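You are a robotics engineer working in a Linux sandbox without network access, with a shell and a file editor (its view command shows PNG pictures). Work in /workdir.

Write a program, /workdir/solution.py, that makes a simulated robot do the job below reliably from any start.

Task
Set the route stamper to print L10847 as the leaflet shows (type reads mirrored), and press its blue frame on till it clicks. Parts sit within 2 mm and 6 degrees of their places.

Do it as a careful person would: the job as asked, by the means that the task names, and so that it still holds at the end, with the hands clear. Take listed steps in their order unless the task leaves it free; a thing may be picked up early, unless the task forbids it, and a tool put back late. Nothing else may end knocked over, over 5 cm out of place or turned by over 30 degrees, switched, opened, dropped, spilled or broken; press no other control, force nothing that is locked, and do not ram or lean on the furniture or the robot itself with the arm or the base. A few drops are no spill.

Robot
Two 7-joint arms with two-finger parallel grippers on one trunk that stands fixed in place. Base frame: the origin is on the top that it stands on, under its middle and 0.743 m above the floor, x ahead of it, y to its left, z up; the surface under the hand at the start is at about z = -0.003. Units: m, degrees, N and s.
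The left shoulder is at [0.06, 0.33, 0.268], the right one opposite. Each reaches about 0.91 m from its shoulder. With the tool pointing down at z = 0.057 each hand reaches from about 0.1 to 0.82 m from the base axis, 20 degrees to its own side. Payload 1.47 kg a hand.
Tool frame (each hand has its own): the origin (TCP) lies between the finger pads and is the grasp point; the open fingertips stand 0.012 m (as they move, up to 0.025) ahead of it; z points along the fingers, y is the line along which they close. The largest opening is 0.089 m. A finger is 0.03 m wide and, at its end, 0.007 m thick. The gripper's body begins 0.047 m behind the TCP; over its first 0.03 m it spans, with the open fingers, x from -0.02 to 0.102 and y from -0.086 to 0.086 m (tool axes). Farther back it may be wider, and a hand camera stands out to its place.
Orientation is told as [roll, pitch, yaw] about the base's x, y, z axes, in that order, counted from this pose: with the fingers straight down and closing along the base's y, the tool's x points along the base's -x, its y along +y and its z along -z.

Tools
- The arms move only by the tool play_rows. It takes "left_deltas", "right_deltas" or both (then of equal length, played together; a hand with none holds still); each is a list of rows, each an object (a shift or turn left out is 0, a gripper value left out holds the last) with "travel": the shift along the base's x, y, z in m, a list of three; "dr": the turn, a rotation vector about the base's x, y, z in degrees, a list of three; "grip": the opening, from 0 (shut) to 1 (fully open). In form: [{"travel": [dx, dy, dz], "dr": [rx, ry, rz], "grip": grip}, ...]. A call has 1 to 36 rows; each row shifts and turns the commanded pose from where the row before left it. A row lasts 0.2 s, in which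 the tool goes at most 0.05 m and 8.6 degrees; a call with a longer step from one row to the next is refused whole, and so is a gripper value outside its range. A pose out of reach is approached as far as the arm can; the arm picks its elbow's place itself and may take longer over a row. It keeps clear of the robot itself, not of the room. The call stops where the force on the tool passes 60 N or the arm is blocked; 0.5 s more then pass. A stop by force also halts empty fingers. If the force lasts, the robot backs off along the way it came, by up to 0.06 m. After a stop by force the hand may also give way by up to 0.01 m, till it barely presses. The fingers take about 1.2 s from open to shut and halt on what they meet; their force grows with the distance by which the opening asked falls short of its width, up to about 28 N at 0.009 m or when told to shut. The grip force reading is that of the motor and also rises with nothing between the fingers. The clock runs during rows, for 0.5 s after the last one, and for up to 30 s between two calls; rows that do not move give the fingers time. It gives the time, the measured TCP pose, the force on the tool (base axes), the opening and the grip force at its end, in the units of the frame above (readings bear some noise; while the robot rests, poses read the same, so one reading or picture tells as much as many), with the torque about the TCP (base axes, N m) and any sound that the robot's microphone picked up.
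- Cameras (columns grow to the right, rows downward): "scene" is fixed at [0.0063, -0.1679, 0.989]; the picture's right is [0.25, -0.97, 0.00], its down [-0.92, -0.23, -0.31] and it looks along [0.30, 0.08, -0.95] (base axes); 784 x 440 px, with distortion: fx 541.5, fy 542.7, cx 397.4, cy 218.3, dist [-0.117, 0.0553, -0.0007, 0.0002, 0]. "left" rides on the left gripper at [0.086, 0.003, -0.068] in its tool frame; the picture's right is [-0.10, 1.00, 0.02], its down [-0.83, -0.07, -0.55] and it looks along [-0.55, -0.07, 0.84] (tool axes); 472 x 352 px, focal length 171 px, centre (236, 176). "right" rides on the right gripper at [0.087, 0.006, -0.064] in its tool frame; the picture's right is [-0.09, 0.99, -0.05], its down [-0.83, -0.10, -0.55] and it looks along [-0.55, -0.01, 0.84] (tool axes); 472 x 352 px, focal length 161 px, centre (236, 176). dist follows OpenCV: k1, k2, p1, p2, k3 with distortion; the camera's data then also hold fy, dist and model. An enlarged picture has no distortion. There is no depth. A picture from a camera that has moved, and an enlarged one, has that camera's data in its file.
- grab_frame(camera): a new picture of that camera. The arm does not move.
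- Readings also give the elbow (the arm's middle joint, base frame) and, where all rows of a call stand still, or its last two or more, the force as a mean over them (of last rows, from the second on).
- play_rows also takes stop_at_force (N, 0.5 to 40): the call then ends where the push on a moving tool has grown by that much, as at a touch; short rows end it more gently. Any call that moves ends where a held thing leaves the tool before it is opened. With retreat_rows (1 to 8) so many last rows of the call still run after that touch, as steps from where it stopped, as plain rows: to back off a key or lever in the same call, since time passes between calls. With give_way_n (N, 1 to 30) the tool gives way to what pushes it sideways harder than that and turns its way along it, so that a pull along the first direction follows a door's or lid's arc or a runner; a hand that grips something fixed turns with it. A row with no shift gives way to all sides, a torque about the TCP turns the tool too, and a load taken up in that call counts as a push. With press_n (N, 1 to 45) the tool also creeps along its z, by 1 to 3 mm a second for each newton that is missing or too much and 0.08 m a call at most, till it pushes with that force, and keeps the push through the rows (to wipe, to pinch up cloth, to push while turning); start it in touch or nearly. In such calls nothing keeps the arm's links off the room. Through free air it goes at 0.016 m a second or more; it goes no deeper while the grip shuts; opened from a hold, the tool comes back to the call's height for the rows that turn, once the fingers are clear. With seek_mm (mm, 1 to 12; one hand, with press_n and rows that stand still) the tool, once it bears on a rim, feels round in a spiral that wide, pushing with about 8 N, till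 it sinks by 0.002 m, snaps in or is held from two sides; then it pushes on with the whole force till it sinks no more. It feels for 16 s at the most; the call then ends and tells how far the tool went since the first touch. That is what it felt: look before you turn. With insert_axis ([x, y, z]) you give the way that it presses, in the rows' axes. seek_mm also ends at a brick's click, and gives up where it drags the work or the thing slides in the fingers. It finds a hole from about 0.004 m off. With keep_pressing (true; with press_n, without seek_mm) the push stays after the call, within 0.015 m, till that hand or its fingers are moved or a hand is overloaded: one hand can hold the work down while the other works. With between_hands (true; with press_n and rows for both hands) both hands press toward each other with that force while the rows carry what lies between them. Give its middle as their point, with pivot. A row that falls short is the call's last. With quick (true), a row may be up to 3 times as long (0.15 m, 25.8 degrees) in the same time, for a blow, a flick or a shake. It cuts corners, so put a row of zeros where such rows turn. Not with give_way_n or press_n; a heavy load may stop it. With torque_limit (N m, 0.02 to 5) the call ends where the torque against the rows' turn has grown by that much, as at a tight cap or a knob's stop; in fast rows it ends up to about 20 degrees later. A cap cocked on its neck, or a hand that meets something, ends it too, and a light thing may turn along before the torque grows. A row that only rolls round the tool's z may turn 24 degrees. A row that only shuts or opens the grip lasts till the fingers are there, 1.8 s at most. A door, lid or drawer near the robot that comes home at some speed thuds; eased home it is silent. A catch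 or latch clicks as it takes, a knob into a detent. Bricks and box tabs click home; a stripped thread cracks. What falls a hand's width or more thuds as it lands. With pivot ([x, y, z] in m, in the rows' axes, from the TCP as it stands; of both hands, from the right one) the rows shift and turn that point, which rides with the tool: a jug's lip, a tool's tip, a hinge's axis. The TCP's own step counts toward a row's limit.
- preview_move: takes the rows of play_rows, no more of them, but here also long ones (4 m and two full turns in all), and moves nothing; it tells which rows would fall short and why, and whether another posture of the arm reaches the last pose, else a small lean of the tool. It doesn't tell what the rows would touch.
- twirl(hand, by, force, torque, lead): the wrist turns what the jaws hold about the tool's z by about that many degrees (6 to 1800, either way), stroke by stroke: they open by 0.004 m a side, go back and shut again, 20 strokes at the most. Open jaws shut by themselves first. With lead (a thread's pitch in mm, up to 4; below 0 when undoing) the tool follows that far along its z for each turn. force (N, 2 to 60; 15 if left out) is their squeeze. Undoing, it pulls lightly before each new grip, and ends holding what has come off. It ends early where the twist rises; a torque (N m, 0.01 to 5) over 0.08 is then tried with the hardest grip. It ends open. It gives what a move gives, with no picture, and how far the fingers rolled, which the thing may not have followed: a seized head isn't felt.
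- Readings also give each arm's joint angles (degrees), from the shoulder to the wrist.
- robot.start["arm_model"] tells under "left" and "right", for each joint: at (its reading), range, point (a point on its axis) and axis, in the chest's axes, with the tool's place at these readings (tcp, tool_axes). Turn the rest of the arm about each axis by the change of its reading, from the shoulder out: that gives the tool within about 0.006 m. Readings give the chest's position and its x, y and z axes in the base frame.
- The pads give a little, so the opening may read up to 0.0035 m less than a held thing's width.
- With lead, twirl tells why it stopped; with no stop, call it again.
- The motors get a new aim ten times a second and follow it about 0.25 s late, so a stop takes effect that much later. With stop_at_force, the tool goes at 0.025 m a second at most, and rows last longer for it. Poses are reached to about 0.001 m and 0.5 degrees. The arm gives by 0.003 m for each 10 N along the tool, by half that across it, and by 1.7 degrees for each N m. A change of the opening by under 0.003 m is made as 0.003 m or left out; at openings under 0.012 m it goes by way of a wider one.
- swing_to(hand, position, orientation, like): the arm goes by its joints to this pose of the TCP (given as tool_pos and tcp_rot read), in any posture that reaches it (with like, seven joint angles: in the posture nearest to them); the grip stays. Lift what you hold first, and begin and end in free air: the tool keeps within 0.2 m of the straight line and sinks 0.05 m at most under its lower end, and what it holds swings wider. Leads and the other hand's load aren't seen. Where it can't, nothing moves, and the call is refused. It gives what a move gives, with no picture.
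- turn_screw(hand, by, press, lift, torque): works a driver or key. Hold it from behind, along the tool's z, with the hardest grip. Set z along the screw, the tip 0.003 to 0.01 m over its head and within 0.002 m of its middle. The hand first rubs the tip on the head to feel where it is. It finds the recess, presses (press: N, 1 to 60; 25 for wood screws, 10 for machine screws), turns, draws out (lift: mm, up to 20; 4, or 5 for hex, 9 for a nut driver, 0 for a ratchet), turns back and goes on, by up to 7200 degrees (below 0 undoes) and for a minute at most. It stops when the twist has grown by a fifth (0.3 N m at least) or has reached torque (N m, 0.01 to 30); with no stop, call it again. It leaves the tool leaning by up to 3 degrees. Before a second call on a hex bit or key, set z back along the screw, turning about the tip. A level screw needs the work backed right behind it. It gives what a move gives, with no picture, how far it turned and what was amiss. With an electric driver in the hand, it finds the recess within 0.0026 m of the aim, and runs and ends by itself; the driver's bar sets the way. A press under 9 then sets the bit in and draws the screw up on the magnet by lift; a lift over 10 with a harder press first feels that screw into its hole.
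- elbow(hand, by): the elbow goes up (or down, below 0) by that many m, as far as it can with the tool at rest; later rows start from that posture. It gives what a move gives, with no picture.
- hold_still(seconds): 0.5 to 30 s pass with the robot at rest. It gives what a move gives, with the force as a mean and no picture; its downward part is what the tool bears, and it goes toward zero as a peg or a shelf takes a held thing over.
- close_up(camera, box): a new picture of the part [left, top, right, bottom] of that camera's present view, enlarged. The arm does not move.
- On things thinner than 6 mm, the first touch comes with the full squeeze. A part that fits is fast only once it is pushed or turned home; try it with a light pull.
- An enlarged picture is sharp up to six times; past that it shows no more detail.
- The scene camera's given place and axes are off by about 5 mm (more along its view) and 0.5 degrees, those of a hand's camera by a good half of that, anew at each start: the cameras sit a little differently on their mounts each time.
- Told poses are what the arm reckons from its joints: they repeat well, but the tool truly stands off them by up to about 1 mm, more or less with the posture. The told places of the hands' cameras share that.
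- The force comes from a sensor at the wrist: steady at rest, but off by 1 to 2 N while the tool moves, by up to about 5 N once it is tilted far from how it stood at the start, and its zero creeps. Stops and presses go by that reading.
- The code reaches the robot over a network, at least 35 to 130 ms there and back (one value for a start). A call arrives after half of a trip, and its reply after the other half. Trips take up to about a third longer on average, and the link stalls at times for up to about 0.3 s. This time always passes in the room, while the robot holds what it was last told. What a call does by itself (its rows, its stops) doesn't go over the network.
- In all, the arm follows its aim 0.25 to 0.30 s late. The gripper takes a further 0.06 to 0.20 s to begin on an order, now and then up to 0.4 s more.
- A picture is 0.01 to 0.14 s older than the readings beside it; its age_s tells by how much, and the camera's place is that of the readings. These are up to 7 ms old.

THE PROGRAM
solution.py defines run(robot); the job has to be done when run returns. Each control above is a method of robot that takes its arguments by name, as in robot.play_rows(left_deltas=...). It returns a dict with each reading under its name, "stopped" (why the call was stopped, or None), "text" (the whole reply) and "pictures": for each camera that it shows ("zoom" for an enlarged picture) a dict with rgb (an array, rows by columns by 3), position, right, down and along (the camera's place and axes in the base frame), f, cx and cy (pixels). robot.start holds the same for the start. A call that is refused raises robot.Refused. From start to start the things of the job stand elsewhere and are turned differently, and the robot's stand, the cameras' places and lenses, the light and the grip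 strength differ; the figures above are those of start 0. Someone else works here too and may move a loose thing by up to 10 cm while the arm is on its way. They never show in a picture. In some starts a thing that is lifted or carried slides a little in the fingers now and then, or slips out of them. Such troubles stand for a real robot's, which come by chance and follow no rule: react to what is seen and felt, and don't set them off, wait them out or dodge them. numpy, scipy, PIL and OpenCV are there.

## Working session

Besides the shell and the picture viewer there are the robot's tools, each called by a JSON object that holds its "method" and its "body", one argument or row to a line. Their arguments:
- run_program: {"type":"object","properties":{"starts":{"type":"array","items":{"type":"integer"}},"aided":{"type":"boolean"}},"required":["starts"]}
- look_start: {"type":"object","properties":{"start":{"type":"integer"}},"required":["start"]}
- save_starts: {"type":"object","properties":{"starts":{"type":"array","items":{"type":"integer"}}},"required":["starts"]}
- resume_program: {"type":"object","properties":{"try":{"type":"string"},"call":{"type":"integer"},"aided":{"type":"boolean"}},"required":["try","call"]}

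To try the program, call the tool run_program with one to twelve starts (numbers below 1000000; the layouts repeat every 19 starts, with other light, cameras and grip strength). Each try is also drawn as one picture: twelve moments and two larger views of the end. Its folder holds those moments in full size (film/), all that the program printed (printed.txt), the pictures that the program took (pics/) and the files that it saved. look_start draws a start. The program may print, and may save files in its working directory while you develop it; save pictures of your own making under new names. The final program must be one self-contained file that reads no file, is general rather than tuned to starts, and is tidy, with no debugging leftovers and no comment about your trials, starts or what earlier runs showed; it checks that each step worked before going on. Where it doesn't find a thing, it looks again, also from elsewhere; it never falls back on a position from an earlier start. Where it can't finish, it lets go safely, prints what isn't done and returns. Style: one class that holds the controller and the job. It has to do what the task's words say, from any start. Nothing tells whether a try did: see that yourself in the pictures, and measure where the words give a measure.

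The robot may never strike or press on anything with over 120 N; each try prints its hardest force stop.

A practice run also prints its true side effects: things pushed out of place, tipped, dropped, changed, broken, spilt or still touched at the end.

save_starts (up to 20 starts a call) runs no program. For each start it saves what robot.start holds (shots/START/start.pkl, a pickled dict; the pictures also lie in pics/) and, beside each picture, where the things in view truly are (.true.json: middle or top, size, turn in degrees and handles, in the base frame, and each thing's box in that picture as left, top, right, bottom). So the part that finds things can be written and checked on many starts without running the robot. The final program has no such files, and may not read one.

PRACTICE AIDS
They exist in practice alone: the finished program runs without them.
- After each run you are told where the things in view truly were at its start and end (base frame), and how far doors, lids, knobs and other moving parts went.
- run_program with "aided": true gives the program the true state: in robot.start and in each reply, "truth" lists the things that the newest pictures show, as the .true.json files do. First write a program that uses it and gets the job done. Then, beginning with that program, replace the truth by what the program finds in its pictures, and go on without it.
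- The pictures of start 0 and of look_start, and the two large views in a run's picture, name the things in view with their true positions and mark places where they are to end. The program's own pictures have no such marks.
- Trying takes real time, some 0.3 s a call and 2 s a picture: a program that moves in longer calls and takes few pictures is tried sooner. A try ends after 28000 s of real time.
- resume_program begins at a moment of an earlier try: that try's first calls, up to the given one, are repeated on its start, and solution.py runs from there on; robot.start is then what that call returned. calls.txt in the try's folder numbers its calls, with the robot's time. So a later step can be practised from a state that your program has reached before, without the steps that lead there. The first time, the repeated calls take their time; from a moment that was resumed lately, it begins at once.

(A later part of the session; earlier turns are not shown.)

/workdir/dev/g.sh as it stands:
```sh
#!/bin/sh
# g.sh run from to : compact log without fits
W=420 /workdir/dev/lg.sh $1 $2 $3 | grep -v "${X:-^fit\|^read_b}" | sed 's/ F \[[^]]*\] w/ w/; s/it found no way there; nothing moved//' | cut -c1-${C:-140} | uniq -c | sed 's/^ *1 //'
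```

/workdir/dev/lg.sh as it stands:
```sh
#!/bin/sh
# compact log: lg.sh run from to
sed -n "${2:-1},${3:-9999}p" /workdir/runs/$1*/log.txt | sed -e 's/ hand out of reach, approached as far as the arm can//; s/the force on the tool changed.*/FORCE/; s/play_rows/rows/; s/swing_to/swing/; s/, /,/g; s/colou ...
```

{"method": "run_program", "body": {
  "starts": [114,115,116,117,118,119,121,122,123,124,126,158],
  "aided": true
}}

```text
start 114: the program ran to its end; ended at 280 s after 312 calls; force stops 0; side effects: none; picture: runs/034_start114/film.png
truly, at the start (base frame, m): route stamper body middle [0.331, -0.159, 0.02], turned -179.0 degrees; figure four type block middle [0.362, 0.092, 0.021], turned 63.0 degrees; figure zero type block middle [0.228, 0.002, 0.018], turned 60.0 degrees; figure seven type block middle [0.309, 0.004, 0.021], turned 6.0 degrees; figure one type block middle [0.36, 0.14, 0.021], turned -101.0 degrees; letter l type block middle [0.243, 0.154, 0.013], turned -9.0 degrees; figure eight type block middle [0.43, -0.038, 0.021], turned 3.0 degrees; blue locking frame middle [0.251, -0.406, 0.015], turned 19.0 degrees; route stamper leaflet middle [0.58, -0.166, 0.13], turned -94.0 degrees; figure three type block middle [0.432, 0.051, 0.021], turned -100.0 degrees; type board middle [0.362, 0.064, 0.001], turned -100.0 degrees; letter h type block middle [0.292, 0.076, 0.021], turned -100.0 degrees; figure six type block middle [0.351, 0.005, 0.021], turned -103.0 degrees; frame rest middle [0.248, -0.396, 0.005], turned -92.0 degrees
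truly, at the end (base frame, m): route stamper body middle [0.331, -0.158, 0.02], turned -179.0 degrees; figure four type block middle [0.365, -0.158, 0.037], turned -179.0 degrees; figure zero type block middle [0.32, -0.159, 0.037], turned 1.0 degrees; figure seven type block middle [0.388, -0.157, 0.037], turned -178.0 degrees; figure one type block middle [0.296, -0.159, 0.037], turned 1.0 degrees; letter l type block middle [0.274, -0.16, 0.037], turned -179.0 degrees; figure eight type block middle [0.343, -0.158, 0.037], turned -179.0 degrees; blue locking frame middle [0.331, -0.158, 0.041], turned 1.0 degrees; figure six type block middle [0.351, 0.005, 0.021], turned -103.0 degrees; route stamper leaflet middle [0.58, -0.166, 0.13], turned -94.0 degrees; figure three type block middle [0.432, 0.051, 0.021], turned -100.0 degrees; type board middle [0.362, 0.064, 0.001], turned -100.0 degrees; letter h type block middle [0.292, 0.076, 0.021], turned -100.0 degrees; frame rest middle [0.248, -0.396, 0.005], turned -92.0 degrees
The stamper is set to print L10847 and its frame has clicked on.

start 115: the program ran to its end; ended at 638 s after 616 calls; force stops 0; side effects: none; picture: runs/034_start115/film.png
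truly, at the start (base frame, m): route stamper body middle [0.218, -0.18, 0.023], turned 2.0 degrees; figure four type block middle [0.266, 0.131, 0.023], turned -63.0 degrees; figure zero type block middle [0.201, 0.117, 0.023], turned -178.0 degrees; figure seven type block middle [0.357, 0.116, 0.023], turned -137.0 degrees; figure one type block middle [0.196, 0.17, 0.019], turned -11.0 degrees; letter l type block middle [0.314, 0.143, 0.023], turned -93.0 degrees; figure eight type block middle [0.348, -0.018, 0.023], turned 27.0 degrees; blue locking frame middle [0.236, -0.411, 0.017], turned 163.0 degrees; route stamper leaflet middle [0.512, -0.172, 0.131], turned -91.0 degrees; figure three type block middle [0.353, 0.071, 0.023], turned -87.0 degrees; figure six type block middle [0.284, 0.009, 0.023], turned -90.0 degrees; type board middle [0.281, 0.066, 0.003], turned -87.0 degrees; letter h type block middle [0.209, 0.062, 0.023], turned -87.0 degrees; frame rest middle [0.22, -0.422, 0.007], turned -90.0 degrees
truly, at the end (base frame, m): route stamper body middle [0.239, -0.333, 0.023], turned 23.0 degrees; figure four type block middle [0.272, -0.319, 0.041], turned -157.0 degrees; figure zero type block middle [0.228, -0.338, 0.041], turned -157.0 degrees; figure seven type block middle [0.295, -0.31, 0.041], turned -157.0 degrees; figure one type block middle [0.205, -0.347, 0.041], turned 23.0 degrees; letter l type block middle [0.183, -0.357, 0.041], turned -157.0 degrees; figure eight type block middle [0.25, -0.328, 0.041], turned -157.0 degrees; blue locking frame middle [0.239, -0.333, 0.045], turned -157.0 degrees; frame rest middle [0.242, -0.482, 0.007], turned -87.0 degrees; route stamper leaflet middle [0.512, -0.172, 0.131],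 turned -91.0 degrees; figure six type block middle [0.284, 0.009, 0.023], turned -90.0 degrees; small orange t-shirt middle [0.501, -0.565, 0.026], its own corners (two of the hem, then the upper outer ends) [[0.442, -0.593, 0.0], [0.456, -0.588, 0.0], [0.549, -0.683, 0.0], [0.447, -0.507, 0.0]], the middle of its top edge [0.585, -0.609, 0.004], 20% lying open; letter h type block middle [0.209, 0.062, 0.023], turned -87.0 degrees; type board middle [0.281, 0.066, 0.003], turned -87.0 degrees; figure three type block middle [0.353, 0.071, 0.023], turned -87.0 degrees
Setback with block L: it has shifted in the fingers.
Setback with block L: it is not where it was seen.
Setback with the frame: it has shifted in the fingers.
Setback with the frame: it has shifted in the fingers.
Setback with the frame: it is not where it was seen.
The stamper is set to print L10847 and its frame has clicked on.

start 116: the program ran to its end; ended at 324 s after 339 calls; force stops 0; side effects: none; picture: runs/034_start116/film.png
truly, at the start (base frame, m): route stamper body middle [0.229, -0.151, 0.014], turned -92.0 degrees; figure four type block middle [0.241, 0.161, 0.015], turned 180.0 degrees; figure zero type block middle [0.183, 0.102, 0.015], turned -40.0 degrees; figure seven type block middle [0.338, 0.168, 0.015], turned -1.0 degrees; figure one type block middle [0.262, 0.18, 0.015], turned -8.0 degrees; letter l type block middle [0.318, -0.001, 0.015], turned 117.0 degrees; figure eight type block middle [0.365, 0.014, 0.015], turned -51.0 degrees; blue locking frame middle [0.203, -0.382, 0.012], turned -101.0 degrees; route stamper leaflet middle [0.498, -0.146, 0.125], turned -96.0 degrees; figure three type block middle [0.355, 0.081, 0.015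], turned -99.0 degrees; type board middle [0.286, 0.092, -0.004], turned -99.0 degrees; figure six type block middle [0.277, 0.033, 0.015], turned -102.0 degrees; letter h type block middle [0.218, 0.102, 0.015], turned -99.0 degrees; frame rest middle [0.203, -0.382, 0.0], turned -101.0 degrees
truly, at the end (base frame, m): route stamper body middle [0.229, -0.151, 0.014], turned -92.0 degrees; figure four type block middle [0.23, -0.118, 0.03], turned -92.0 degrees; figure zero type block middle [0.229, -0.162, 0.03], turned -92.0 degrees; figure seven type block middle [0.231, -0.097, 0.03], turned -92.0 degrees; figure one type block middle [0.228, -0.183, 0.03], turned 88.0 degrees; letter l type block middle [0.227, -0.205, 0.03], turned -93.0 degrees; figure eight type block middle [0.229, -0.14, 0.03], turned -92.0 degrees; blue locking frame middle [0.229, -0.151, 0.034], turned 88.0 degrees; figure six type block middle [0.277, 0.033, 0.015], turned -102.0 degrees; route stamper leaflet middle [0.498, -0.146, 0.125], turned -96.0 degrees; frame rest middle [0.203, -0.382, 0.0], turned -101.0 degrees; letter h type block middle [0.218, 0.102, 0.015], turned -99.0 degrees; type board middle [0.286, 0.092, -0.004], turned -99.0 degrees; figure three type block middle [0.355, 0.081, 0.015], turned -99.0 degrees
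Setback with the frame: the fingers met something.
The stamper is set to print L10847 and its frame has clicked on.

start 117: the program ran to its end; ended at 284 s after 338 calls; force stops 0; side effects: none; picture: runs/034_start117/film.png
truly, at the start (base frame, m): route stamper body middle [0.325, -0.055, 0.019], turned -95.0 degrees; figure four type block middle [0.215, 0.224, 0.02], turned 148.0 degrees; figure zero type block middle [0.226, 0.084, 0.02], turned 16.0 degrees; figure seven type block middle [0.299, 0.241, 0.02], turned 83.0 degrees; figure one type block middle [0.317, 0.174, 0.02], turned 90.0 degrees; letter l type block middle [0.4, 0.251, 0.02], turned 52.0 degrees; figure eight type block middle [0.414, 0.117, 0.02], turned -64.0 degrees; blue locking frame middle [0.324, -0.272, 0.018], turned -88.0 degrees; route stamper leaflet middle [0.566, 0.02, 0.129], turned -81.0 degrees; figure three type block middle [0.384, 0.187, 0.02], turned -81.0 degrees; figure six type block middle [0.317, 0.123, 0.02], turned -84.0 degrees; type board middle [0.308, 0.176, 0.001], turned -81.0 degrees; frame rest middle [0.324, -0.272, 0.005], turned -88.0 degrees; letter h type block middle [0.233, 0.164, 0.02], turned -81.0 degrees
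truly, at the end (base frame, m): route stamper body middle [0.327, -0.057, 0.019], turned -95.0 degrees; figure four type block middle [0.329, -0.024, 0.035], turned -95.0 degrees; figure zero type block middle [0.325, -0.068, 0.035], turned 85.0 degrees; figure seven type block middle [0.331, -0.002, 0.035], turned -95.0 degrees; figure one type block middle [0.323, -0.09, 0.035], turned -95.0 degrees; letter l type block middle [0.321, -0.111, 0.035], turned -95.0 degrees; figure eight type block middle [0.327, -0.046, 0.035], turned -95.0 degrees; blue locking frame middle [0.327, -0.057, 0.039], turned -95.0 degrees; figure six type block middle [0.317, 0.123, 0.02], turned -84.0 degrees; route stamper leaflet middle [0.566, 0.02, 0.129], turned -81.0 degrees; frame rest middle [0.324, -0.272, 0.005], turned -88.0 degrees; letter h type block middle [0.233, 0.164, 0.02], turned -81.0 degrees; type board middle [0.308, 0.176, 0.001], turned -81.0 degrees; figure three type block middle [0.384, 0.187, 0.02], turned -81.0 degrees
The stamper is set to print L10847 and its frame has clicked on.

start 118: the program ran to its end; ended at 300 s after 351 calls; force stops 0; side effects: none; picture: runs/034_start118/film.png
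truly, at the start (base frame, m): route stamper body middle [0.363, -0.074, 0.012], turned -125.0 degrees; figure four type block middle [0.206, 0.212, 0.013], turned 112.0 degrees; figure zero type block middle [0.394, 0.132, 0.013], turned 98.0 degrees; figure seven type block middle [0.432, 0.089, 0.013], turned 152.0 degrees; figure one type block middle [0.257, 0.217, 0.013], turned -64.0 degrees; letter l type block middle [0.224, 0.101, 0.013], turned 12.0 degrees; figure eight type block middle [0.381, 0.245, 0.013], turned -115.0 degrees; blue locking frame middle [0.334, -0.327, 0.011], turned 83.0 degrees; route stamper leaflet middle [0.589, -0.039, 0.123], turned -80.0 degrees; figure three type block middle [0.388, 0.174, 0.013], turned -85.0 degrees; figure six type block middle [0.319, 0.107, 0.013], turned -88.0 degrees; type board middle [0.313, 0.167, -0.005], turned -85.0 degrees; letter h type block middle [0.238, 0.16, 0.013], turned -85.0 degrees; frame rest middle [0.343, -0.308, -0.001], turned -74.0 degrees
truly, at the end (base frame, m): route stamper body middle [0.363, -0.075, 0.012], turned -125.0 degrees; figure four type block middle [0.381, -0.05, 0.027], turned -125.0 degrees; figure zero type block middle [0.357, -0.084, 0.027], turned -125.0 degrees; figure seven type block middle [0.393, -0.033, 0.027], turned -125.0 degrees; figure one type block middle [0.345, -0.101, 0.027], turned 55.0 degrees; letter l type block middle [0.334, -0.118, 0.027], turned -125.0 degrees; figure eight type block middle [0.369, -0.067, 0.027], turned -125.0 degrees; blue locking frame middle [0.363, -0.075, 0.031], turned 55.0 degrees; route stamper leaflet middle [0.589, -0.039, 0.123], turned -80.0 degrees; figure six type block middle [0.319, 0.107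, 0.013], turned -88.0 degrees; frame rest middle [0.343, -0.308, -0.001], turned -74.0 degrees; figure three type block middle [0.388, 0.174, 0.013], turned -85.0 degrees; type board middle [0.313, 0.167, -0.005], turned -85.0 degrees; letter h type block middle [0.238, 0.16, 0.013], turned -85.0 degrees
The stamper is set to print L10847 and its frame has clicked on.

start 119: the program ran to its end; ended at 359 s after 409 calls; force stops 0; side effects: none; picture: runs/034_start119/film.png
truly, at the start (base frame, m): route stamper body middle [0.288, -0.064, 0.014], turned -80.0 degrees; figure four type block middle [0.261, 0.236, 0.015], turned 163.0 degrees; figure zero type block middle [0.214, 0.104, 0.015], turned -110.0 degrees; figure seven type block middle [0.385, 0.082, 0.007], turned -69.0 degrees; figure one type block middle [0.346, 0.252, 0.015], turned -111.0 degrees; letter l type block middle [0.407, 0.287, 0.011], turned -139.0 degrees; figure eight type block middle [0.229, 0.048, 0.001], turned -119.0 degrees; blue locking frame middle [0.338, -0.284, 0.011], turned -112.0 degrees; figure three type block middle [0.387, 0.185, 0.015], turned -81.0 degrees; type board middle [0.311, 0.173, -0.004], turned -81.0 degrees; figure six type block middle [0.319, 0.122, 0.015], turned -84.0 degrees; route stamper leaflet middle [0.592, -0.051, 0.124], turned -82.0 degrees; letter h type block middle [0.236, 0.161, 0.015], turned -81.0 degrees; frame rest middle [0.344, -0.268, -0.001], turned -99.0 degrees
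truly, at the end (base frame, m): route stamper body middle [0.289, -0.063, 0.014], turned -80.0 degrees; figure four type block middle [0.283, -0.03, 0.03], turned -80.0 degrees; figure zero type block middle [0.29, -0.073, 0.03], turned 100.0 degrees; figure seven type block middle [0.279, -0.009, 0.03], turned -80.0 degrees; figure one type block middle [0.294, -0.095, 0.03], turned -80.0 degrees; letter l type block middle [0.298, -0.117, 0.03], turned -80.0 degrees; figure eight type block middle [0.287, -0.052, 0.03], turned -80.0 degrees; blue locking frame middle [0.289, -0.063, 0.034], turned -80.0 degrees; figure six type block middle [0.319, 0.122, 0.015], turned -84.0 degrees; frame rest middle [0.344, -0.268, -0.001], turned -99.0 degrees; letter h type block middle [0.236, 0.161, 0.015], turned -81.0 degrees; type board middle [0.311, 0.173, -0.004], turned -81.0 degrees; route stamper leaflet middle [0.592, -0.051, 0.124], turned -82.0 degrees; figure three type block middle [0.387, 0.185, 0.015], turned -81.0 degrees
The stamper is set to print L10847 and its frame has clicked on.

start 121: the program ran to its end; ended at 669 s after 848 calls; force stops 0; side effects: none; picture: runs/034_start121/film.png
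truly, at the start (base frame, m): route stamper body middle [0.249, -0.206, 0.021], turned 171.0 degrees; figure four type block middle [0.297, 0.145, 0.021], turned 95.0 degrees; figure zero type block middle [0.375, 0.088, 0.021], turned 175.0 degrees; figure seven type block middle [0.272, -0.044, 0.018], turned -23.0 degrees; figure one type block middle [0.398, 0.122, 0.021], turned 152.0 degrees; letter l type block middle [0.447, 0.073, 0.021], turned -10.0 degrees; figure eight type block middle [0.27, 0.019, 0.021], turned -64.0 degrees; blue locking frame middle [0.21, -0.401, 0.018], turned 83.0 degrees; route stamper leaflet middle [0.516, -0.252, 0.131], turned -105.0 degrees; figure three type block middle [0.426, 0.035, 0.021], turned -101.0 degrees; letter h type block middle [0.279, 0.063, 0.021], turned -101.0 degrees; figure six type block middle [0.342, -0.007, 0.021], turned -104.0 degrees; type board middle [0.352, 0.049, 0.002], turned -101.0 degrees; frame rest middle [0.195, -0.423, 0.006], turned -96.0 degrees
truly, at the end (base frame, m): route stamper body middle [0.247, -0.205, 0.021], turned 172.0 degrees; figure four type block middle [0.213, -0.201, 0.039], turned -8.0 degrees; figure zero type block middle [0.259, -0.207, 0.039], turned -8.0 degrees; figure seven type block middle [0.19, -0.197, 0.039], turned -8.0 degrees; figure one type block middle [0.282, -0.21, 0.039], turned -8.0 degrees; letter l type block middle [0.305, -0.214, 0.039], turned -9.0 degrees; figure eight type block middle [0.236, -0.204, 0.039], turned -8.0 degrees; blue locking frame middle [0.247, -0.205, 0.042], turned 172.0 degrees; figure six type block middle [0.342, -0.007, 0.021], turned -104.0 degrees; route stamper leaflet middle [0.516, -0.252,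 0.131], turned -105.0 degrees; frame rest middle [0.195, -0.423, 0.006], turned -96.0 degrees; letter h type block middle [0.279, 0.063, 0.021], turned -101.0 degrees; type board middle [0.352, 0.049, 0.002], turned -101.0 degrees; figure three type block middle [0.426, 0.035, 0.021], turned -101.0 degrees
Setback with block L: it slipped out of the fingers.
Setback with block 0: it slipped out of the fingers.
Setback with block 7: it slipped out of the fingers.
The stamper is set to print L10847 and its frame has clicked on.

start 122: the program ran to its end; ended at 280 s after 310 calls; force stops 0; side effects: none; picture: runs/034_start122/film.png
truly, at the start (base frame, m): route stamper body middle [0.314, 0.039, 0.015], turned -68.0 degrees; figure four type block middle [0.26, 0.334, 0.016], turned 178.0 degrees; figure zero type block middle [0.305, 0.332, 0.016], turned 88.0 degrees; figure seven type block middle [0.3, 0.362, 0.016], turned 83.0 degrees; figure one type block middle [0.453, 0.224, 0.016], turned -18.0 degrees; letter l type block middle [0.23, 0.234, 0.008], turned -25.0 degrees; figure eight type block middle [0.376, 0.355, 0.016], turned -51.0 degrees; blue locking frame middle [0.216, -0.169, 0.013], turned -118.0 degrees; route stamper leaflet middle [0.573, 0.094, 0.124], turned -101.0 degrees; figure six type block middle [0.366, 0.241, 0.016], turned -93.0 degrees; figure three type block middle [0.44, 0.298, 0.016], turned -90.0 degrees; type board middle [0.366, 0.298, -0.004], turned -90.0 degrees; letter h type block middle [0.292, 0.298, 0.016], turned -90.0 degrees; frame rest middle [0.216, -0.169, 0.0], turned -118.0 degrees
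truly, at the end (base frame, m): route stamper body middle [0.314, 0.041, 0.015], turned -68.0 degrees; figure four type block middle [0.301, 0.074, 0.033], turned -68.0 degrees; figure zero type block middle [0.318, 0.03, 0.033], turned -68.0 degrees; figure seven type block middle [0.292, 0.096, 0.033], turned -68.0 degrees; figure one type block middle [0.327, 0.008, 0.033], turned 112.0 degrees; letter l type block middle [0.336, -0.014, 0.033], turned -68.0 degrees; figure eight type block middle [0.309, 0.052, 0.033], turned -68.0 degrees; blue locking frame middle [0.314, 0.041, 0.037], turned -68.0 degrees; figure six type block middle [0.366, 0.241, 0.016], turned -93.0 degrees; route stamper leaflet middle [0.573, 0.094, 0.124], turned -101.0 degrees; frame rest middle [0.216, -0.169, 0.0], turned -118.0 degrees; letter h type block middle [0.292, 0.298, 0.016], turned -90.0 degrees; type board middle [0.366, 0.298, -0.004], turned -90.0 degrees; figure three type block middle [0.44, 0.298, 0.016], turned -90.0 degrees
truly, parts that move: new brown carton left bottom flap turns from 90 (shut) to 0 (open) degrees: 0 at the start, 0 to 0 on the way, 0 at the end; new brown carton front bottom flap turns from 90 (shut) to 0 (open) degrees: 0 at the start, 0 to 0 on the way, 0 at the end; new brown carton back wall turns from 90 (shut) to 0 (open) degrees: 178 at the start, 178 to 178 on the way, 178 at the end
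The stamper is set to print L10847 and its frame has clicked on.

start 123: the program ran to its end; ended at 537 s after 648 calls; force stops 0; side effects: none; picture: runs/034_start123/film.png
truly, at the start (base frame, m): route stamper body middle [0.289, -0.097, 0.021], turned -89.0 degrees; figure four type block middle [0.253, 0.16, 0.022], turned -47.0 degrees; figure zero type block middle [0.32, 0.039, 0.022], turned -93.0 degrees; figure seven type block middle [0.176, 0.208, 0.014], turned -90.0 degrees; figure one type block middle [0.334, 0.178, 0.022], turned -75.0 degrees; letter l type block middle [0.389, 0.074, 0.022], turned -8.0 degrees; figure eight type block middle [0.206, 0.019, 0.022], turned 112.0 degrees; blue locking frame middle [0.366, -0.32, 0.019], turned -62.0 degrees; figure three type block middle [0.367, 0.131, 0.022], turned -79.0 degrees; route stamper leaflet middle [0.558, -0.014, 0.132], turned -78.0 degrees; frame rest middle [0.354, -0.325, 0.007], turned -96.0 degrees; type board middle [0.295, 0.116, 0.003], turned -79.0 degrees; figure six type block middle [0.305, 0.063, 0.022], turned -82.0 degrees; letter h type block middle [0.223, 0.102, 0.022], turned -79.0 degrees; small orange t-shirt middle [0.702, -0.405, 0.029], its own corners (two of the hem, then the upper outer ends) [[0.656, -0.401, 0.001], [0.675, -0.407, 0.001], [0.761, -0.36, 0.0], [0.618, -0.409, 0.0]], the middle of its top edge [0.717, -0.335, 0.004], 22% lying open
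truly, at the end (base frame, m): route stamper body middle [0.289, -0.099, 0.021], turned -89.0 degrees; figure four type block middle [0.289, -0.066, 0.038], turned -89.0 degrees; figure zero type block middle [0.29, -0.11, 0.038], turned 91.0 degrees; figure seven type block middle [0.288, -0.044, 0.038], turned -89.0 degrees; figure one type block middle [0.29, -0.131, 0.038], turned 91.0 degrees; letter l type block middle [0.291, -0.153, 0.038], turned -89.0 degrees; figure eight type block middle [0.289, -0.088, 0.038], turned -89.0 degrees; blue locking frame middle [0.289, -0.099, 0.041], turned 91.0 degrees; figure six type block middle [0.305, 0.063, 0.022], turned -82.0 degrees; letter h type block middle [0.223, 0.102, 0.022], turned -79.0 degrees; type board middle [0.295, 0.116, 0.003], turned -79.0 degrees; route stamper leaflet middle [0.558, -0.014, 0.132], turned -78.0 degrees; figure three type block middle [0.367, 0.131, 0.022], turned -79.0 degrees; frame rest middle [0.354, -0.325, 0.007], turned -96.0 degrees
Setback with block L: it slipped out of the fingers.
The stamper is set to print L10847 and its frame has clicked on.

start 124: the program ran to its end; ended at 311 s after 336 calls; force stops 0; side effects: none; picture: runs/034_start124/film.png
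truly, at the start (base frame, m): route stamper body middle [0.305, -0.079, 0.019], turned 93.0 degrees; figure four type block middle [0.337, 0.13, 0.019], turned 65.0 degrees; figure zero type block middle [0.378, 0.22, 0.019], turned 22.0 degrees; figure seven type block middle [0.243, 0.048, 0.011], turned 27.0 degrees; figure one type block middle [0.293, 0.1, 0.019], turned -71.0 degrees; letter l type block middle [0.336, 0.211, 0.019], turned 27.0 degrees; figure eight type block middle [0.424, 0.037, 0.011], turned 89.0 degrees; blue locking frame middle [0.357, -0.36, 0.018], turned -83.0 degrees; figure three type block middle [0.415, 0.154, 0.019], turned -83.0 degrees; type board middle [0.349, 0.146, 0.0], turned -83.0 degrees; figure six type block middle [0.356, 0.091, 0.019], turned -86.0 degrees; letter h type block middle [0.282, 0.137, 0.019], turned -83.0 degrees; route stamper leaflet middle [0.615, -0.027, 0.129], turned -76.0 degrees; frame rest middle [0.357, -0.36, 0.004], turned -83.0 degrees
truly, at the end (base frame, m): route stamper body middle [0.306, -0.08, 0.019], turned 93.0 degrees; figure four type block middle [0.304, -0.046, 0.035], turned -87.0 degrees; figure zero type block middle [0.307, -0.092, 0.035], turned 93.0 degrees; figure seven type block middle [0.303, -0.024, 0.035], turned -86.0 degrees; figure one type block middle [0.308, -0.114, 0.035], turned 93.0 degrees; letter l type block middle [0.31, -0.136, 0.035], turned -87.0 degrees; figure eight type block middle [0.305, -0.069, 0.035], turned -87.0 degrees; blue locking frame middle [0.306, -0.08, 0.039], turned 93.0 degrees; figure six type block middle [0.356, 0.091, 0.019], turned -86.0 degrees; letter h type block middle [0.282, 0.137, 0.019], turned -83.0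 degrees; type board middle [0.349, 0.146, 0.0], turned -83.0 degrees; figure three type block middle [0.415, 0.154, 0.019], turned -83.0 degrees; route stamper leaflet middle [0.615, -0.027, 0.129], turned -76.0 degrees; frame rest middle [0.357, -0.36, 0.004], turned -83.0 degrees
The stamper is set to print L10847 and its frame has clicked on.

start 126: the program ran to its end; ended at 304 s after 360 calls; force stops 0; side effects: none; picture: runs/034_start126/film.png
truly, at the start (base frame, m): route stamper body middle [0.286, -0.088, 0.021], turned 2.0 degrees; figure four type block middle [0.286, 0.034, 0.022], turned 160.0 degrees; figure zero type block middle [0.249, -0.008, 0.018], turned -6.0 degrees; figure seven type block middle [0.356, 0.089, 0.022], turned 85.0 degrees; figure one type block middle [0.325, 0.146, 0.022], turned -20.0 degrees; letter l type block middle [0.433, 0.16, 0.022], turned -66.0 degrees; figure eight type block middle [0.27, 0.145, 0.022], turned 91.0 degrees; blue locking frame middle [0.245, -0.386, 0.019], turned -108.0 degrees; route stamper leaflet middle [0.557, -0.137, 0.13], turned -97.0 degrees; figure three type block middle [0.407, 0.088, 0.022], turned -93.0 degrees; type board middle [0.334, 0.091, 0.002], turned -93.0 degrees; figure six type block middle [0.331, 0.038, 0.022], turned -96.0 degrees; letter h type block middle [0.26, 0.095, 0.022], turned -93.0 degrees; frame rest middle [0.245, -0.386, 0.006], turned -108.0 degrees
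truly, at the end (base frame, m): route stamper body middle [0.287, -0.085, 0.021], turned 2.0 degrees; figure four type block middle [0.322, -0.084, 0.038], turned -178.0 degrees; figure zero type block middle [0.276, -0.086, 0.038], turned 2.0 degrees; figure seven type block middle [0.345, -0.084, 0.038], turned -178.0 degrees; figure one type block middle [0.252, -0.087, 0.038], turned 2.0 degrees; letter l type block middle [0.229, -0.088, 0.038], turned -178.0 degrees; figure eight type block middle [0.299, -0.085, 0.038], turned -178.0 degrees; blue locking frame middle [0.287, -0.085, 0.042], turned -178.0 degrees; figure six type block middle [0.331, 0.038, 0.022], turned -96.0 degrees; letter h type block middle [0.26, 0.095, 0.022], turned -93.0 degrees; type board middle [0.334, 0.091, 0.002], turned -93.0 degrees; figure three type block middle [0.407, 0.088, 0.022], turned -93.0 degrees; route stamper leaflet middle [0.557, -0.137, 0.13], turned -97.0 degrees; frame rest middle [0.245, -0.386, 0.006], turned -108.0 degrees
The stamper is set to print L10847 and its frame has clicked on.

start 158: the program ran to its end; ended at 498 s after 504 calls; force stops 0; side effects: none; picture: runs/034_start158/film.png
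truly, at the start (base frame, m): route stamper body middle [0.285, -0.046, 0.018], turned 82.0 degrees; figure four type block middle [0.236, 0.263, 0.02], turned -59.0 degrees; figure zero type block middle [0.091, 0.099, 0.012], turned 127.0 degrees; figure seven type block middle [0.176, 0.254, 0.02], turned 54.0 degrees; figure one type block middle [0.031, 0.198, 0.012], turned 14.0 degrees; letter l type block middle [0.108, 0.236, 0.02], turned -86.0 degrees; figure eight type block middle [0.216, 0.31, 0.012], turned 63.0 degrees; blue locking frame middle [0.371, -0.258, 0.014], turned 66.0 degrees; route stamper leaflet middle [0.445, 0.195, 0.13], turned -62.0 degrees; small orange t-shirt middle [0.691, -0.242, 0.027], its own corners (two of the hem, then the upper outer ends) [[0.741, -0.213, -0.001], [0.702, -0.226, -0.001], [0.757, -0.308, -0.002], [0.635, -0.247, -0.002]], the middle of its top edge [0.704, -0.301, 0.018], 18% lying open; figure six type block middle [0.221, 0.138, 0.02], turned -68.0 degrees; figure three type block middle [0.259, 0.215, 0.02], turned -65.0 degrees; frame rest middle [0.389, -0.257, 0.006], turned -46.0 degrees; type board middle [0.198, 0.186, 0.002], turned -65.0 degrees
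truly, at the end (base frame, m): route stamper body middle [0.284, -0.047, 0.018], turned 82.0 degrees; figure four type block middle [0.289, -0.016, 0.034], turned -98.0 degrees; figure zero type block middle [0.283, -0.057, 0.034], turned 82.0 degrees; figure seven type block middle [0.292, 0.004, 0.034], turned -98.0 degrees; figure one type block middle [0.28, -0.078, 0.034], turned -98.0 degrees; letter l type block middle [0.277, -0.099, 0.034], turned -98.0 degrees; figure eight type block middle [0.286, -0.037, 0.034], turned -98.0 degrees; blue locking frame middle [0.284, -0.047, 0.037], turned 82.0 degrees; figure six type block middle [0.221, 0.138, 0.02], turned -68.0 degrees; frame rest middle [0.389, -0.257, 0.006], turned -46.0 degrees; letter h type block middle [0.138, 0.157, 0.02], turned -65.0 degrees; route stamper leaflet middle [0.445, 0.195, 0.13], turned -62.0 degrees; type board middle [0.198, 0.186, 0.002], turned -65.0 degrees; figure three type block middle [0.259, 0.215, 0.02], turned -65.0 degrees
The stamper is set to print L10847 and its frame has clicked on.
```

```bash
cd /workdir && python3 dev/judge.py 034 | cut -c1-125 | uniq
```

```text
034_start114 312 calls; refused 0 stops 3 elbow y 0.3912 -0.378 maxF 18.5
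034_start115 616 calls; refused 1 stops 11 elbow y 0.371 -0.599 maxF 25.8
    51 PRINT Setback with block L: it has shifted in the fingers.
    67 PRINT Setback with block L: it is not where it was seen.
    121 ['left: row 1 (row 1: the arm would meet the other arm; short by 0.017 m and 0.0 degrees)'
    564 PRINT Setback with the frame: it has shifted in the fingers.
    570 TRUTH moved blue locking frame [  59. -552.   17.] [  59. -552.    8.]
    572 TRUTH moved blue locking frame [  59. -552.    8.] [  59. -552.    4.]
    596 ['right: row 5 (row 5: joint 2, 4 at its end (1 is at the shoulder); short by 0.011 m and 
    601 TRUTH moved route stamper body [ 218. -180.   23.] [ 238. -300.   23.]
    602 TRUTH moved frame rest [ 220. -422.    7.] [ 229. -446.    7.]
    606 PRINT Setback with the frame: it has shifted in the fingers.
    608 TRUTH moved route stamper body [ 238. -300.   23.] [ 238. -334.   23.]
    609 TRUTH moved frame rest [ 229. -446.    7.] [ 242. -482.    7.]
    610 ['right: row 4 (row 4: joint 2, 4 at its end (1 is at the shoulder); short by 0.019 m and 
    616 TRUTH moved blue locking frame [  60. -579.   14.] [  60. -579.    4.]
    630 PRINT Setback with the frame: it is not where it was seen.
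    693 ['right: row 1 (row 1: joint 4, 7 at its end (1 is at the shoulder); short by 0.004 m and 
    695 ['right: row 1 (row 1: joint 4, 7 at its end (1 is at the shoulder); short by 0.005 m and 
    697 ['right: row 1 (row 1: joint 4, 7 at its end (1 is at the shoulder); short by 0.004 m and 
    699 ['right: row 1 (row 1: joint 4, 7 at its end (1 is at the shoulder); short by 0.004 m and 
    701 ['right: row 1 (row 1: joint 4, 7 at its end (1 is at the shoulder); short by 0.004 m and 
    703 ['right: row 1 (row 1: joint 4, 7 at its end (1 is at the shoulder); short by 0.004 m and 
    705 ['right: row 1 (row 1: joint 4, 7 at its end (1 is at the shoulder); short by 0.004 m and 
    715 ['right: row 2 (row 2: joint 4, 7 at its end (1 is at the shoulder); short by 0.021 m and 
034_start116 339 calls; refused 0 stops 2 elbow y 0.4041 -0.4402 maxF 11.1
    387 PRINT Setback with the frame: the fingers met something.
034_start117 338 calls; refused 0 stops 3 elbow y 0.4082 -0.358 maxF 28.3
034_start118 351 calls; refused 0 stops 3 elbow y 0.3557 -0.3362 maxF 34.8
034_start119 409 calls; refused 0 stops 1 elbow y 0.44 -0.3482 maxF 9.8
034_start121 848 calls; refused 0 stops 5 elbow y 0.4421 -0.4622 maxF 11.8
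    47 PRINT Setback with block L: it slipped out of the fingers.
    268 PRINT Setback with block 0: it slipped out of the fingers.
    447 PRINT Setback with block 7: it slipped out of the fingers.
034_start122 310 calls; refused 0 stops 3 elbow y 0.4208 -0.405 maxF 28.3
034_start123 648 calls; refused 0 stops 3 elbow y 0.4231 -0.394 maxF 8.5
    43 PRINT Setback with block L: it slipped out of the fingers.
034_start124 336 calls; refused 0 stops 3 elbow y 0.442 -0.372 maxF 27.9
034_start126 360 calls; refused 0 stops 3 elbow y 0.4369 -0.4481 maxF 32.0
    456 TRUTH moved route stamper body [286. -88.  21.] [287. -85.  21.]
034_start158 504 calls; refused 0 stops 2 elbow y 0.3878 -0.357 maxF 13.0
```

```bash
cd /workdir && X="^read_b\|^fit [^f]" C=125 dev/g.sh 034_start115 538 618 | grep -v "^fit frame.*tilt [0-9]\.[0-9] c:0\.[6-9]"
```

```text
glide right -> True
fit frame -> {(221.8,-256.4,69.3) yaw -178.1 tilt 2.2 c:0.57 m:0.57}
 load [44.54,0.0,-19.14] [-0.59,-4.86,0.0]
view_seat -> True
 [447] rows right 407.0 [0.2607,-0.1788,0.0844] [0.5,5.1,-178.2] [19,-36,27,174,20,37,25] w 0.0557 
 [448] rows right 409.2 [0.2615,-0.1788,0.072] [0.4,4.8,-178.2] [19,-32,28,174,20,33,25] w 0.0561 stopped in row 8 (right han
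 [450] rows right 412.0 [0.261,-0.1792,0.0816] [0.7,5.3,-178.2] [19,-35,27,174,20,36,25] w 0.0561 
 [451] rows right 412.8 [0.2613,-0.1784,0.0908] [0.7,5.3,-178.2] [19,-38,27,173,19,39,25] w 0.0561 
 [452] rows right 414.7 [0.2585,-0.1016,0.0899] [0.2,5.1,-178.3] [18,-24,37,163,18,35,37] w 0.0561 
glide right -> True
 [454] rows right 417.3 [0.263,-0.2551,0.0904] [0.5,5.0,-178.1] [12,-50,16,180,14,45,12] w 0.0561 
glide right -> True
fit frame -> {(221.3,-256.8,69.3) yaw -178.2 tilt 2.4 c:0.57 m:0.57}
 load [43.92,0.01,-17.39] [-1.78,-7.11,-0.08]
view_seat -> True
 [457] rows right 419.2 [0.26,-0.1762,0.0839] [1.5,7.1,-177.7] [20,-37,29,174,19,36,27] w 0.0561 
 [458] rows right 421.4 [0.2602,-0.1765,0.0717] [1.6,7.0,-177.7] [20,-33,30,175,19,32,28] w 0.0561 stopped in row 8 (right ha
 [460] rows right 424.0 [0.2601,-0.1768,0.0813] [1.5,7.1,-177.8] [20,-36,29,175,19,35,28] w 0.0561 
 [461] rows right 424.9 [0.2599,-0.177,0.0914] [1.5,7.1,-177.8] [20,-39,28,174,18,38,27] w 0.0561 
 [462] rows right 426.8 [0.2569,-0.1006,0.0898] [1.7,7.2,-177.8] [18,-25,39,164,16,34,40] w 0.0561 
glide right -> True
 [464] rows right 430.7 [0.2625,-0.2544,0.0894] [1.7,7.2,-177.8] [56,-61,-45,178,-52,59,56] w 0.0561 
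glide right -> True
fit frame -> {(221.9,-256.0,71.2) yaw -178.6 tilt 6.2 c:0.46 m:0.46}
PRINT Setback with the frame: it has shifted in the fingers.
free_place -> (39.9,-586.2,22.7) yaw -119.8 tilt 172.7
 [471] rows right 436.6 [0.2619,-0.2545,0.148] [1.7,7.1,-177.8] [59,-70,-35,172,-41,73,54] w 0.0561 
 [472] swing right 440.4 [0.0412,-0.5869,0.1485] [1.8,7.1,60.3] [-90,-45,-1,169,-8,51,34] w 0.0561 
 [474] rows right 443.4 [0.0415,-0.5873,0.0913] [1.8,7.1,60.3] [-91,-34,-1,174,-10,36,36] w 0.0561 
 [475] rows right 446.4 [0.0397,-0.586,0.0326] [1.7,7.1,60.3] [-96,-17,2,176,-15,16,40] w 0.0561 
TRUTH moved blue locking frame [ 59. -552. 17.] [ 59. -552. 8.]
 [476] rows right 448.6 [0.04,-0.5864,0.0238] [1.7,7.2,60.3] [-98,-14,3,176,-18,13,42] w 0.0561 stopped in row 8 (right hand)
TRUTH moved blue locking frame [ 59. -552. 8.] [ 59. -552. 4.]
 [478] rows right 451.8 [0.04,-0.5863,0.0238] [1.7,7.1,60.3] [-98,-14,3,176,-18,13,42] w 0.064 
 [479] rows right 453.4 [0.0422,-0.5865,0.09] [1.7,7.2,60.3] [-90,-34,-2,174,-10,35,36] w 0.064 
plan frame -> {hold:(-22.0,0.0,23.2) yaw 180.0 tilt 180.0 width:55.57 cost:6.65 hand:right name:frame}
 [485] rows right 457.4 [0.0416,-0.5861,0.147] [1.7,7.2,60.3] [-89,-45,-2,169,-8,51,35] w 0.064 
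 [486] swing right 458.4 [0.0492,-0.5688,0.1444] [-0.1,-0.1,60.2] [-91,-44,-2,167,-1,56,28] w 0.064 
 [487] rows right 460.1 [0.0489,-0.5687,0.087] [-0.1,-0.1,60.2] [-91,-34,-2,173,-2,41,28] w 0.064 
      2 fit frame -> {(59.6,-552.0,-2.1) yaw 60.4 tilt 0.2 c:0.67 m:0.67}
plan frame -> {hold:(-22.0,0.0,23.2) yaw 180.0 tilt 180.0 width:55.57 cost:6.59 hand:right name:frame}
is_seated frame -> False
 [495] rows right 464.5 [0.0489,-0.5687,0.0871] [-0.1,-0.1,60.2] [-91,-34,-2,173,-2,41,28] w 0.0669 
 [496] rows right 465.7 [0.049,-0.5711,0.086] [-0.1,-0.1,60.2] [-91,-33,-2,172,-2,41,28] w 0.0669 
 [497] rows right 470.2 [0.0485,-0.5712,0.021] [-0.1,-0.1,60.2] [-90,-14,-3,175,-2,20,28] w 0.0669 
      3 fit frame -> {(58.8,-552.7,-1.5) yaw 60.5 tilt 0.3 c:0.83 m:0.83}
 [499] rows right 472.4 [0.0485,-0.5712,0.0212] [-0.1,-0.1,60.3] [-91,-14,-3,175,-2,20,28] w 0.0561 
 [500] rows right 474.1 [0.0483,-0.5703,0.09] [0.0,-0.1,60.2] [-90,-34,-3,172,-2,42,29] w 0.0561 
 [501] rows right 476.0 [0.0889,-0.4833,0.0927] [-0.9,1.3,84.7] [-32,-116,-65,181,-65,114,64] w 0.0561 ['right: row 5 (row 5:
glide right -> False
 [502] rows right 477.3 [0.0884,-0.4746,0.148] [0.0,-0.3,85.7] [-25,-103,-43,174,-44,107,65] w 0.0561 
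 [503] swing right 479.9 [0.2366,-0.102,0.1467] [0.2,0.0,-178.2] [8,-41,44,157,32,59,25] w 0.0561 
 [505] rows right 482.9 [0.2371,-0.1023,0.0904] [-0.1,0.0,-178.2] [6,-31,51,162,35,45,25] w 0.0561 
TRUTH moved route stamper body [ 218. -180. 23.] [ 238. -300. 23.]
TRUTH moved frame rest [ 220. -422. 7.] [ 229. -446. 7.]
 [507] rows right 485.5 [0.2414,-0.2556,0.0897] [0.0,0.0,-178.2] [3,-54,28,179,28,55,2] w 0.0561 
glide right -> True
fit frame -> {(224.4,-256.7,67.1) yaw -177.8 tilt 6.1 c:0.03 m:0.03}
PRINT Setback with the frame: it has shifted in the fingers.
free_place -> (60.0,-571.0,22.4) yaw -90.0 tilt 179.9
TRUTH moved route stamper body [ 238. -300. 23.] [ 238. -334. 23.]
TRUTH moved frame rest [ 229. -446. 7.] [ 242. -482. 7.]
 [514] rows right 492.6 [0.2065,-0.3184,0.0899] [0.1,-0.2,163.6] [52,-116,-65,181,-64,115,70] w 0.0563 ['right: row 4 (row 4:
glide right -> False
 [515] rows right 493.8 [0.2065,-0.3182,0.1481] [0.1,-0.3,163.6] [58,-103,-43,174,-44,107,70] w 0.0568 
 [516] swing right 497.6 [0.0597,-0.5709,0.1468] [0.0,-0.1,90.2] [-88,-43,-2,167,-2,57,1] w 0.0561 
 [518] rows right 500.6 [0.0604,-0.5702,0.09] [0.0,-0.2,90.3] [-88,-34,-3,172,-2,42,1] w 0.0561 
 [519] rows right 503.6 [0.06,-0.5717,0.0331] [0.0,-0.7,90.2] [-87,-18,-3,174,-2,25,1] w 0.0557 
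TRUTH moved blue locking frame [ 60. -579. 14.] [ 60. -579. 4.]
 [520] rows right 505.9 [0.06,-0.5712,0.0233] [0.0,-0.3,89.8] [-87,-15,-4,175,-2,21,2] w 0.0557 
 [521] rows right 507.7 [0.0596,-0.5712,0.0222] [0.2,0.2,89.8] [-88,-15,-3,175,-3,20,2] w 0.064 
```

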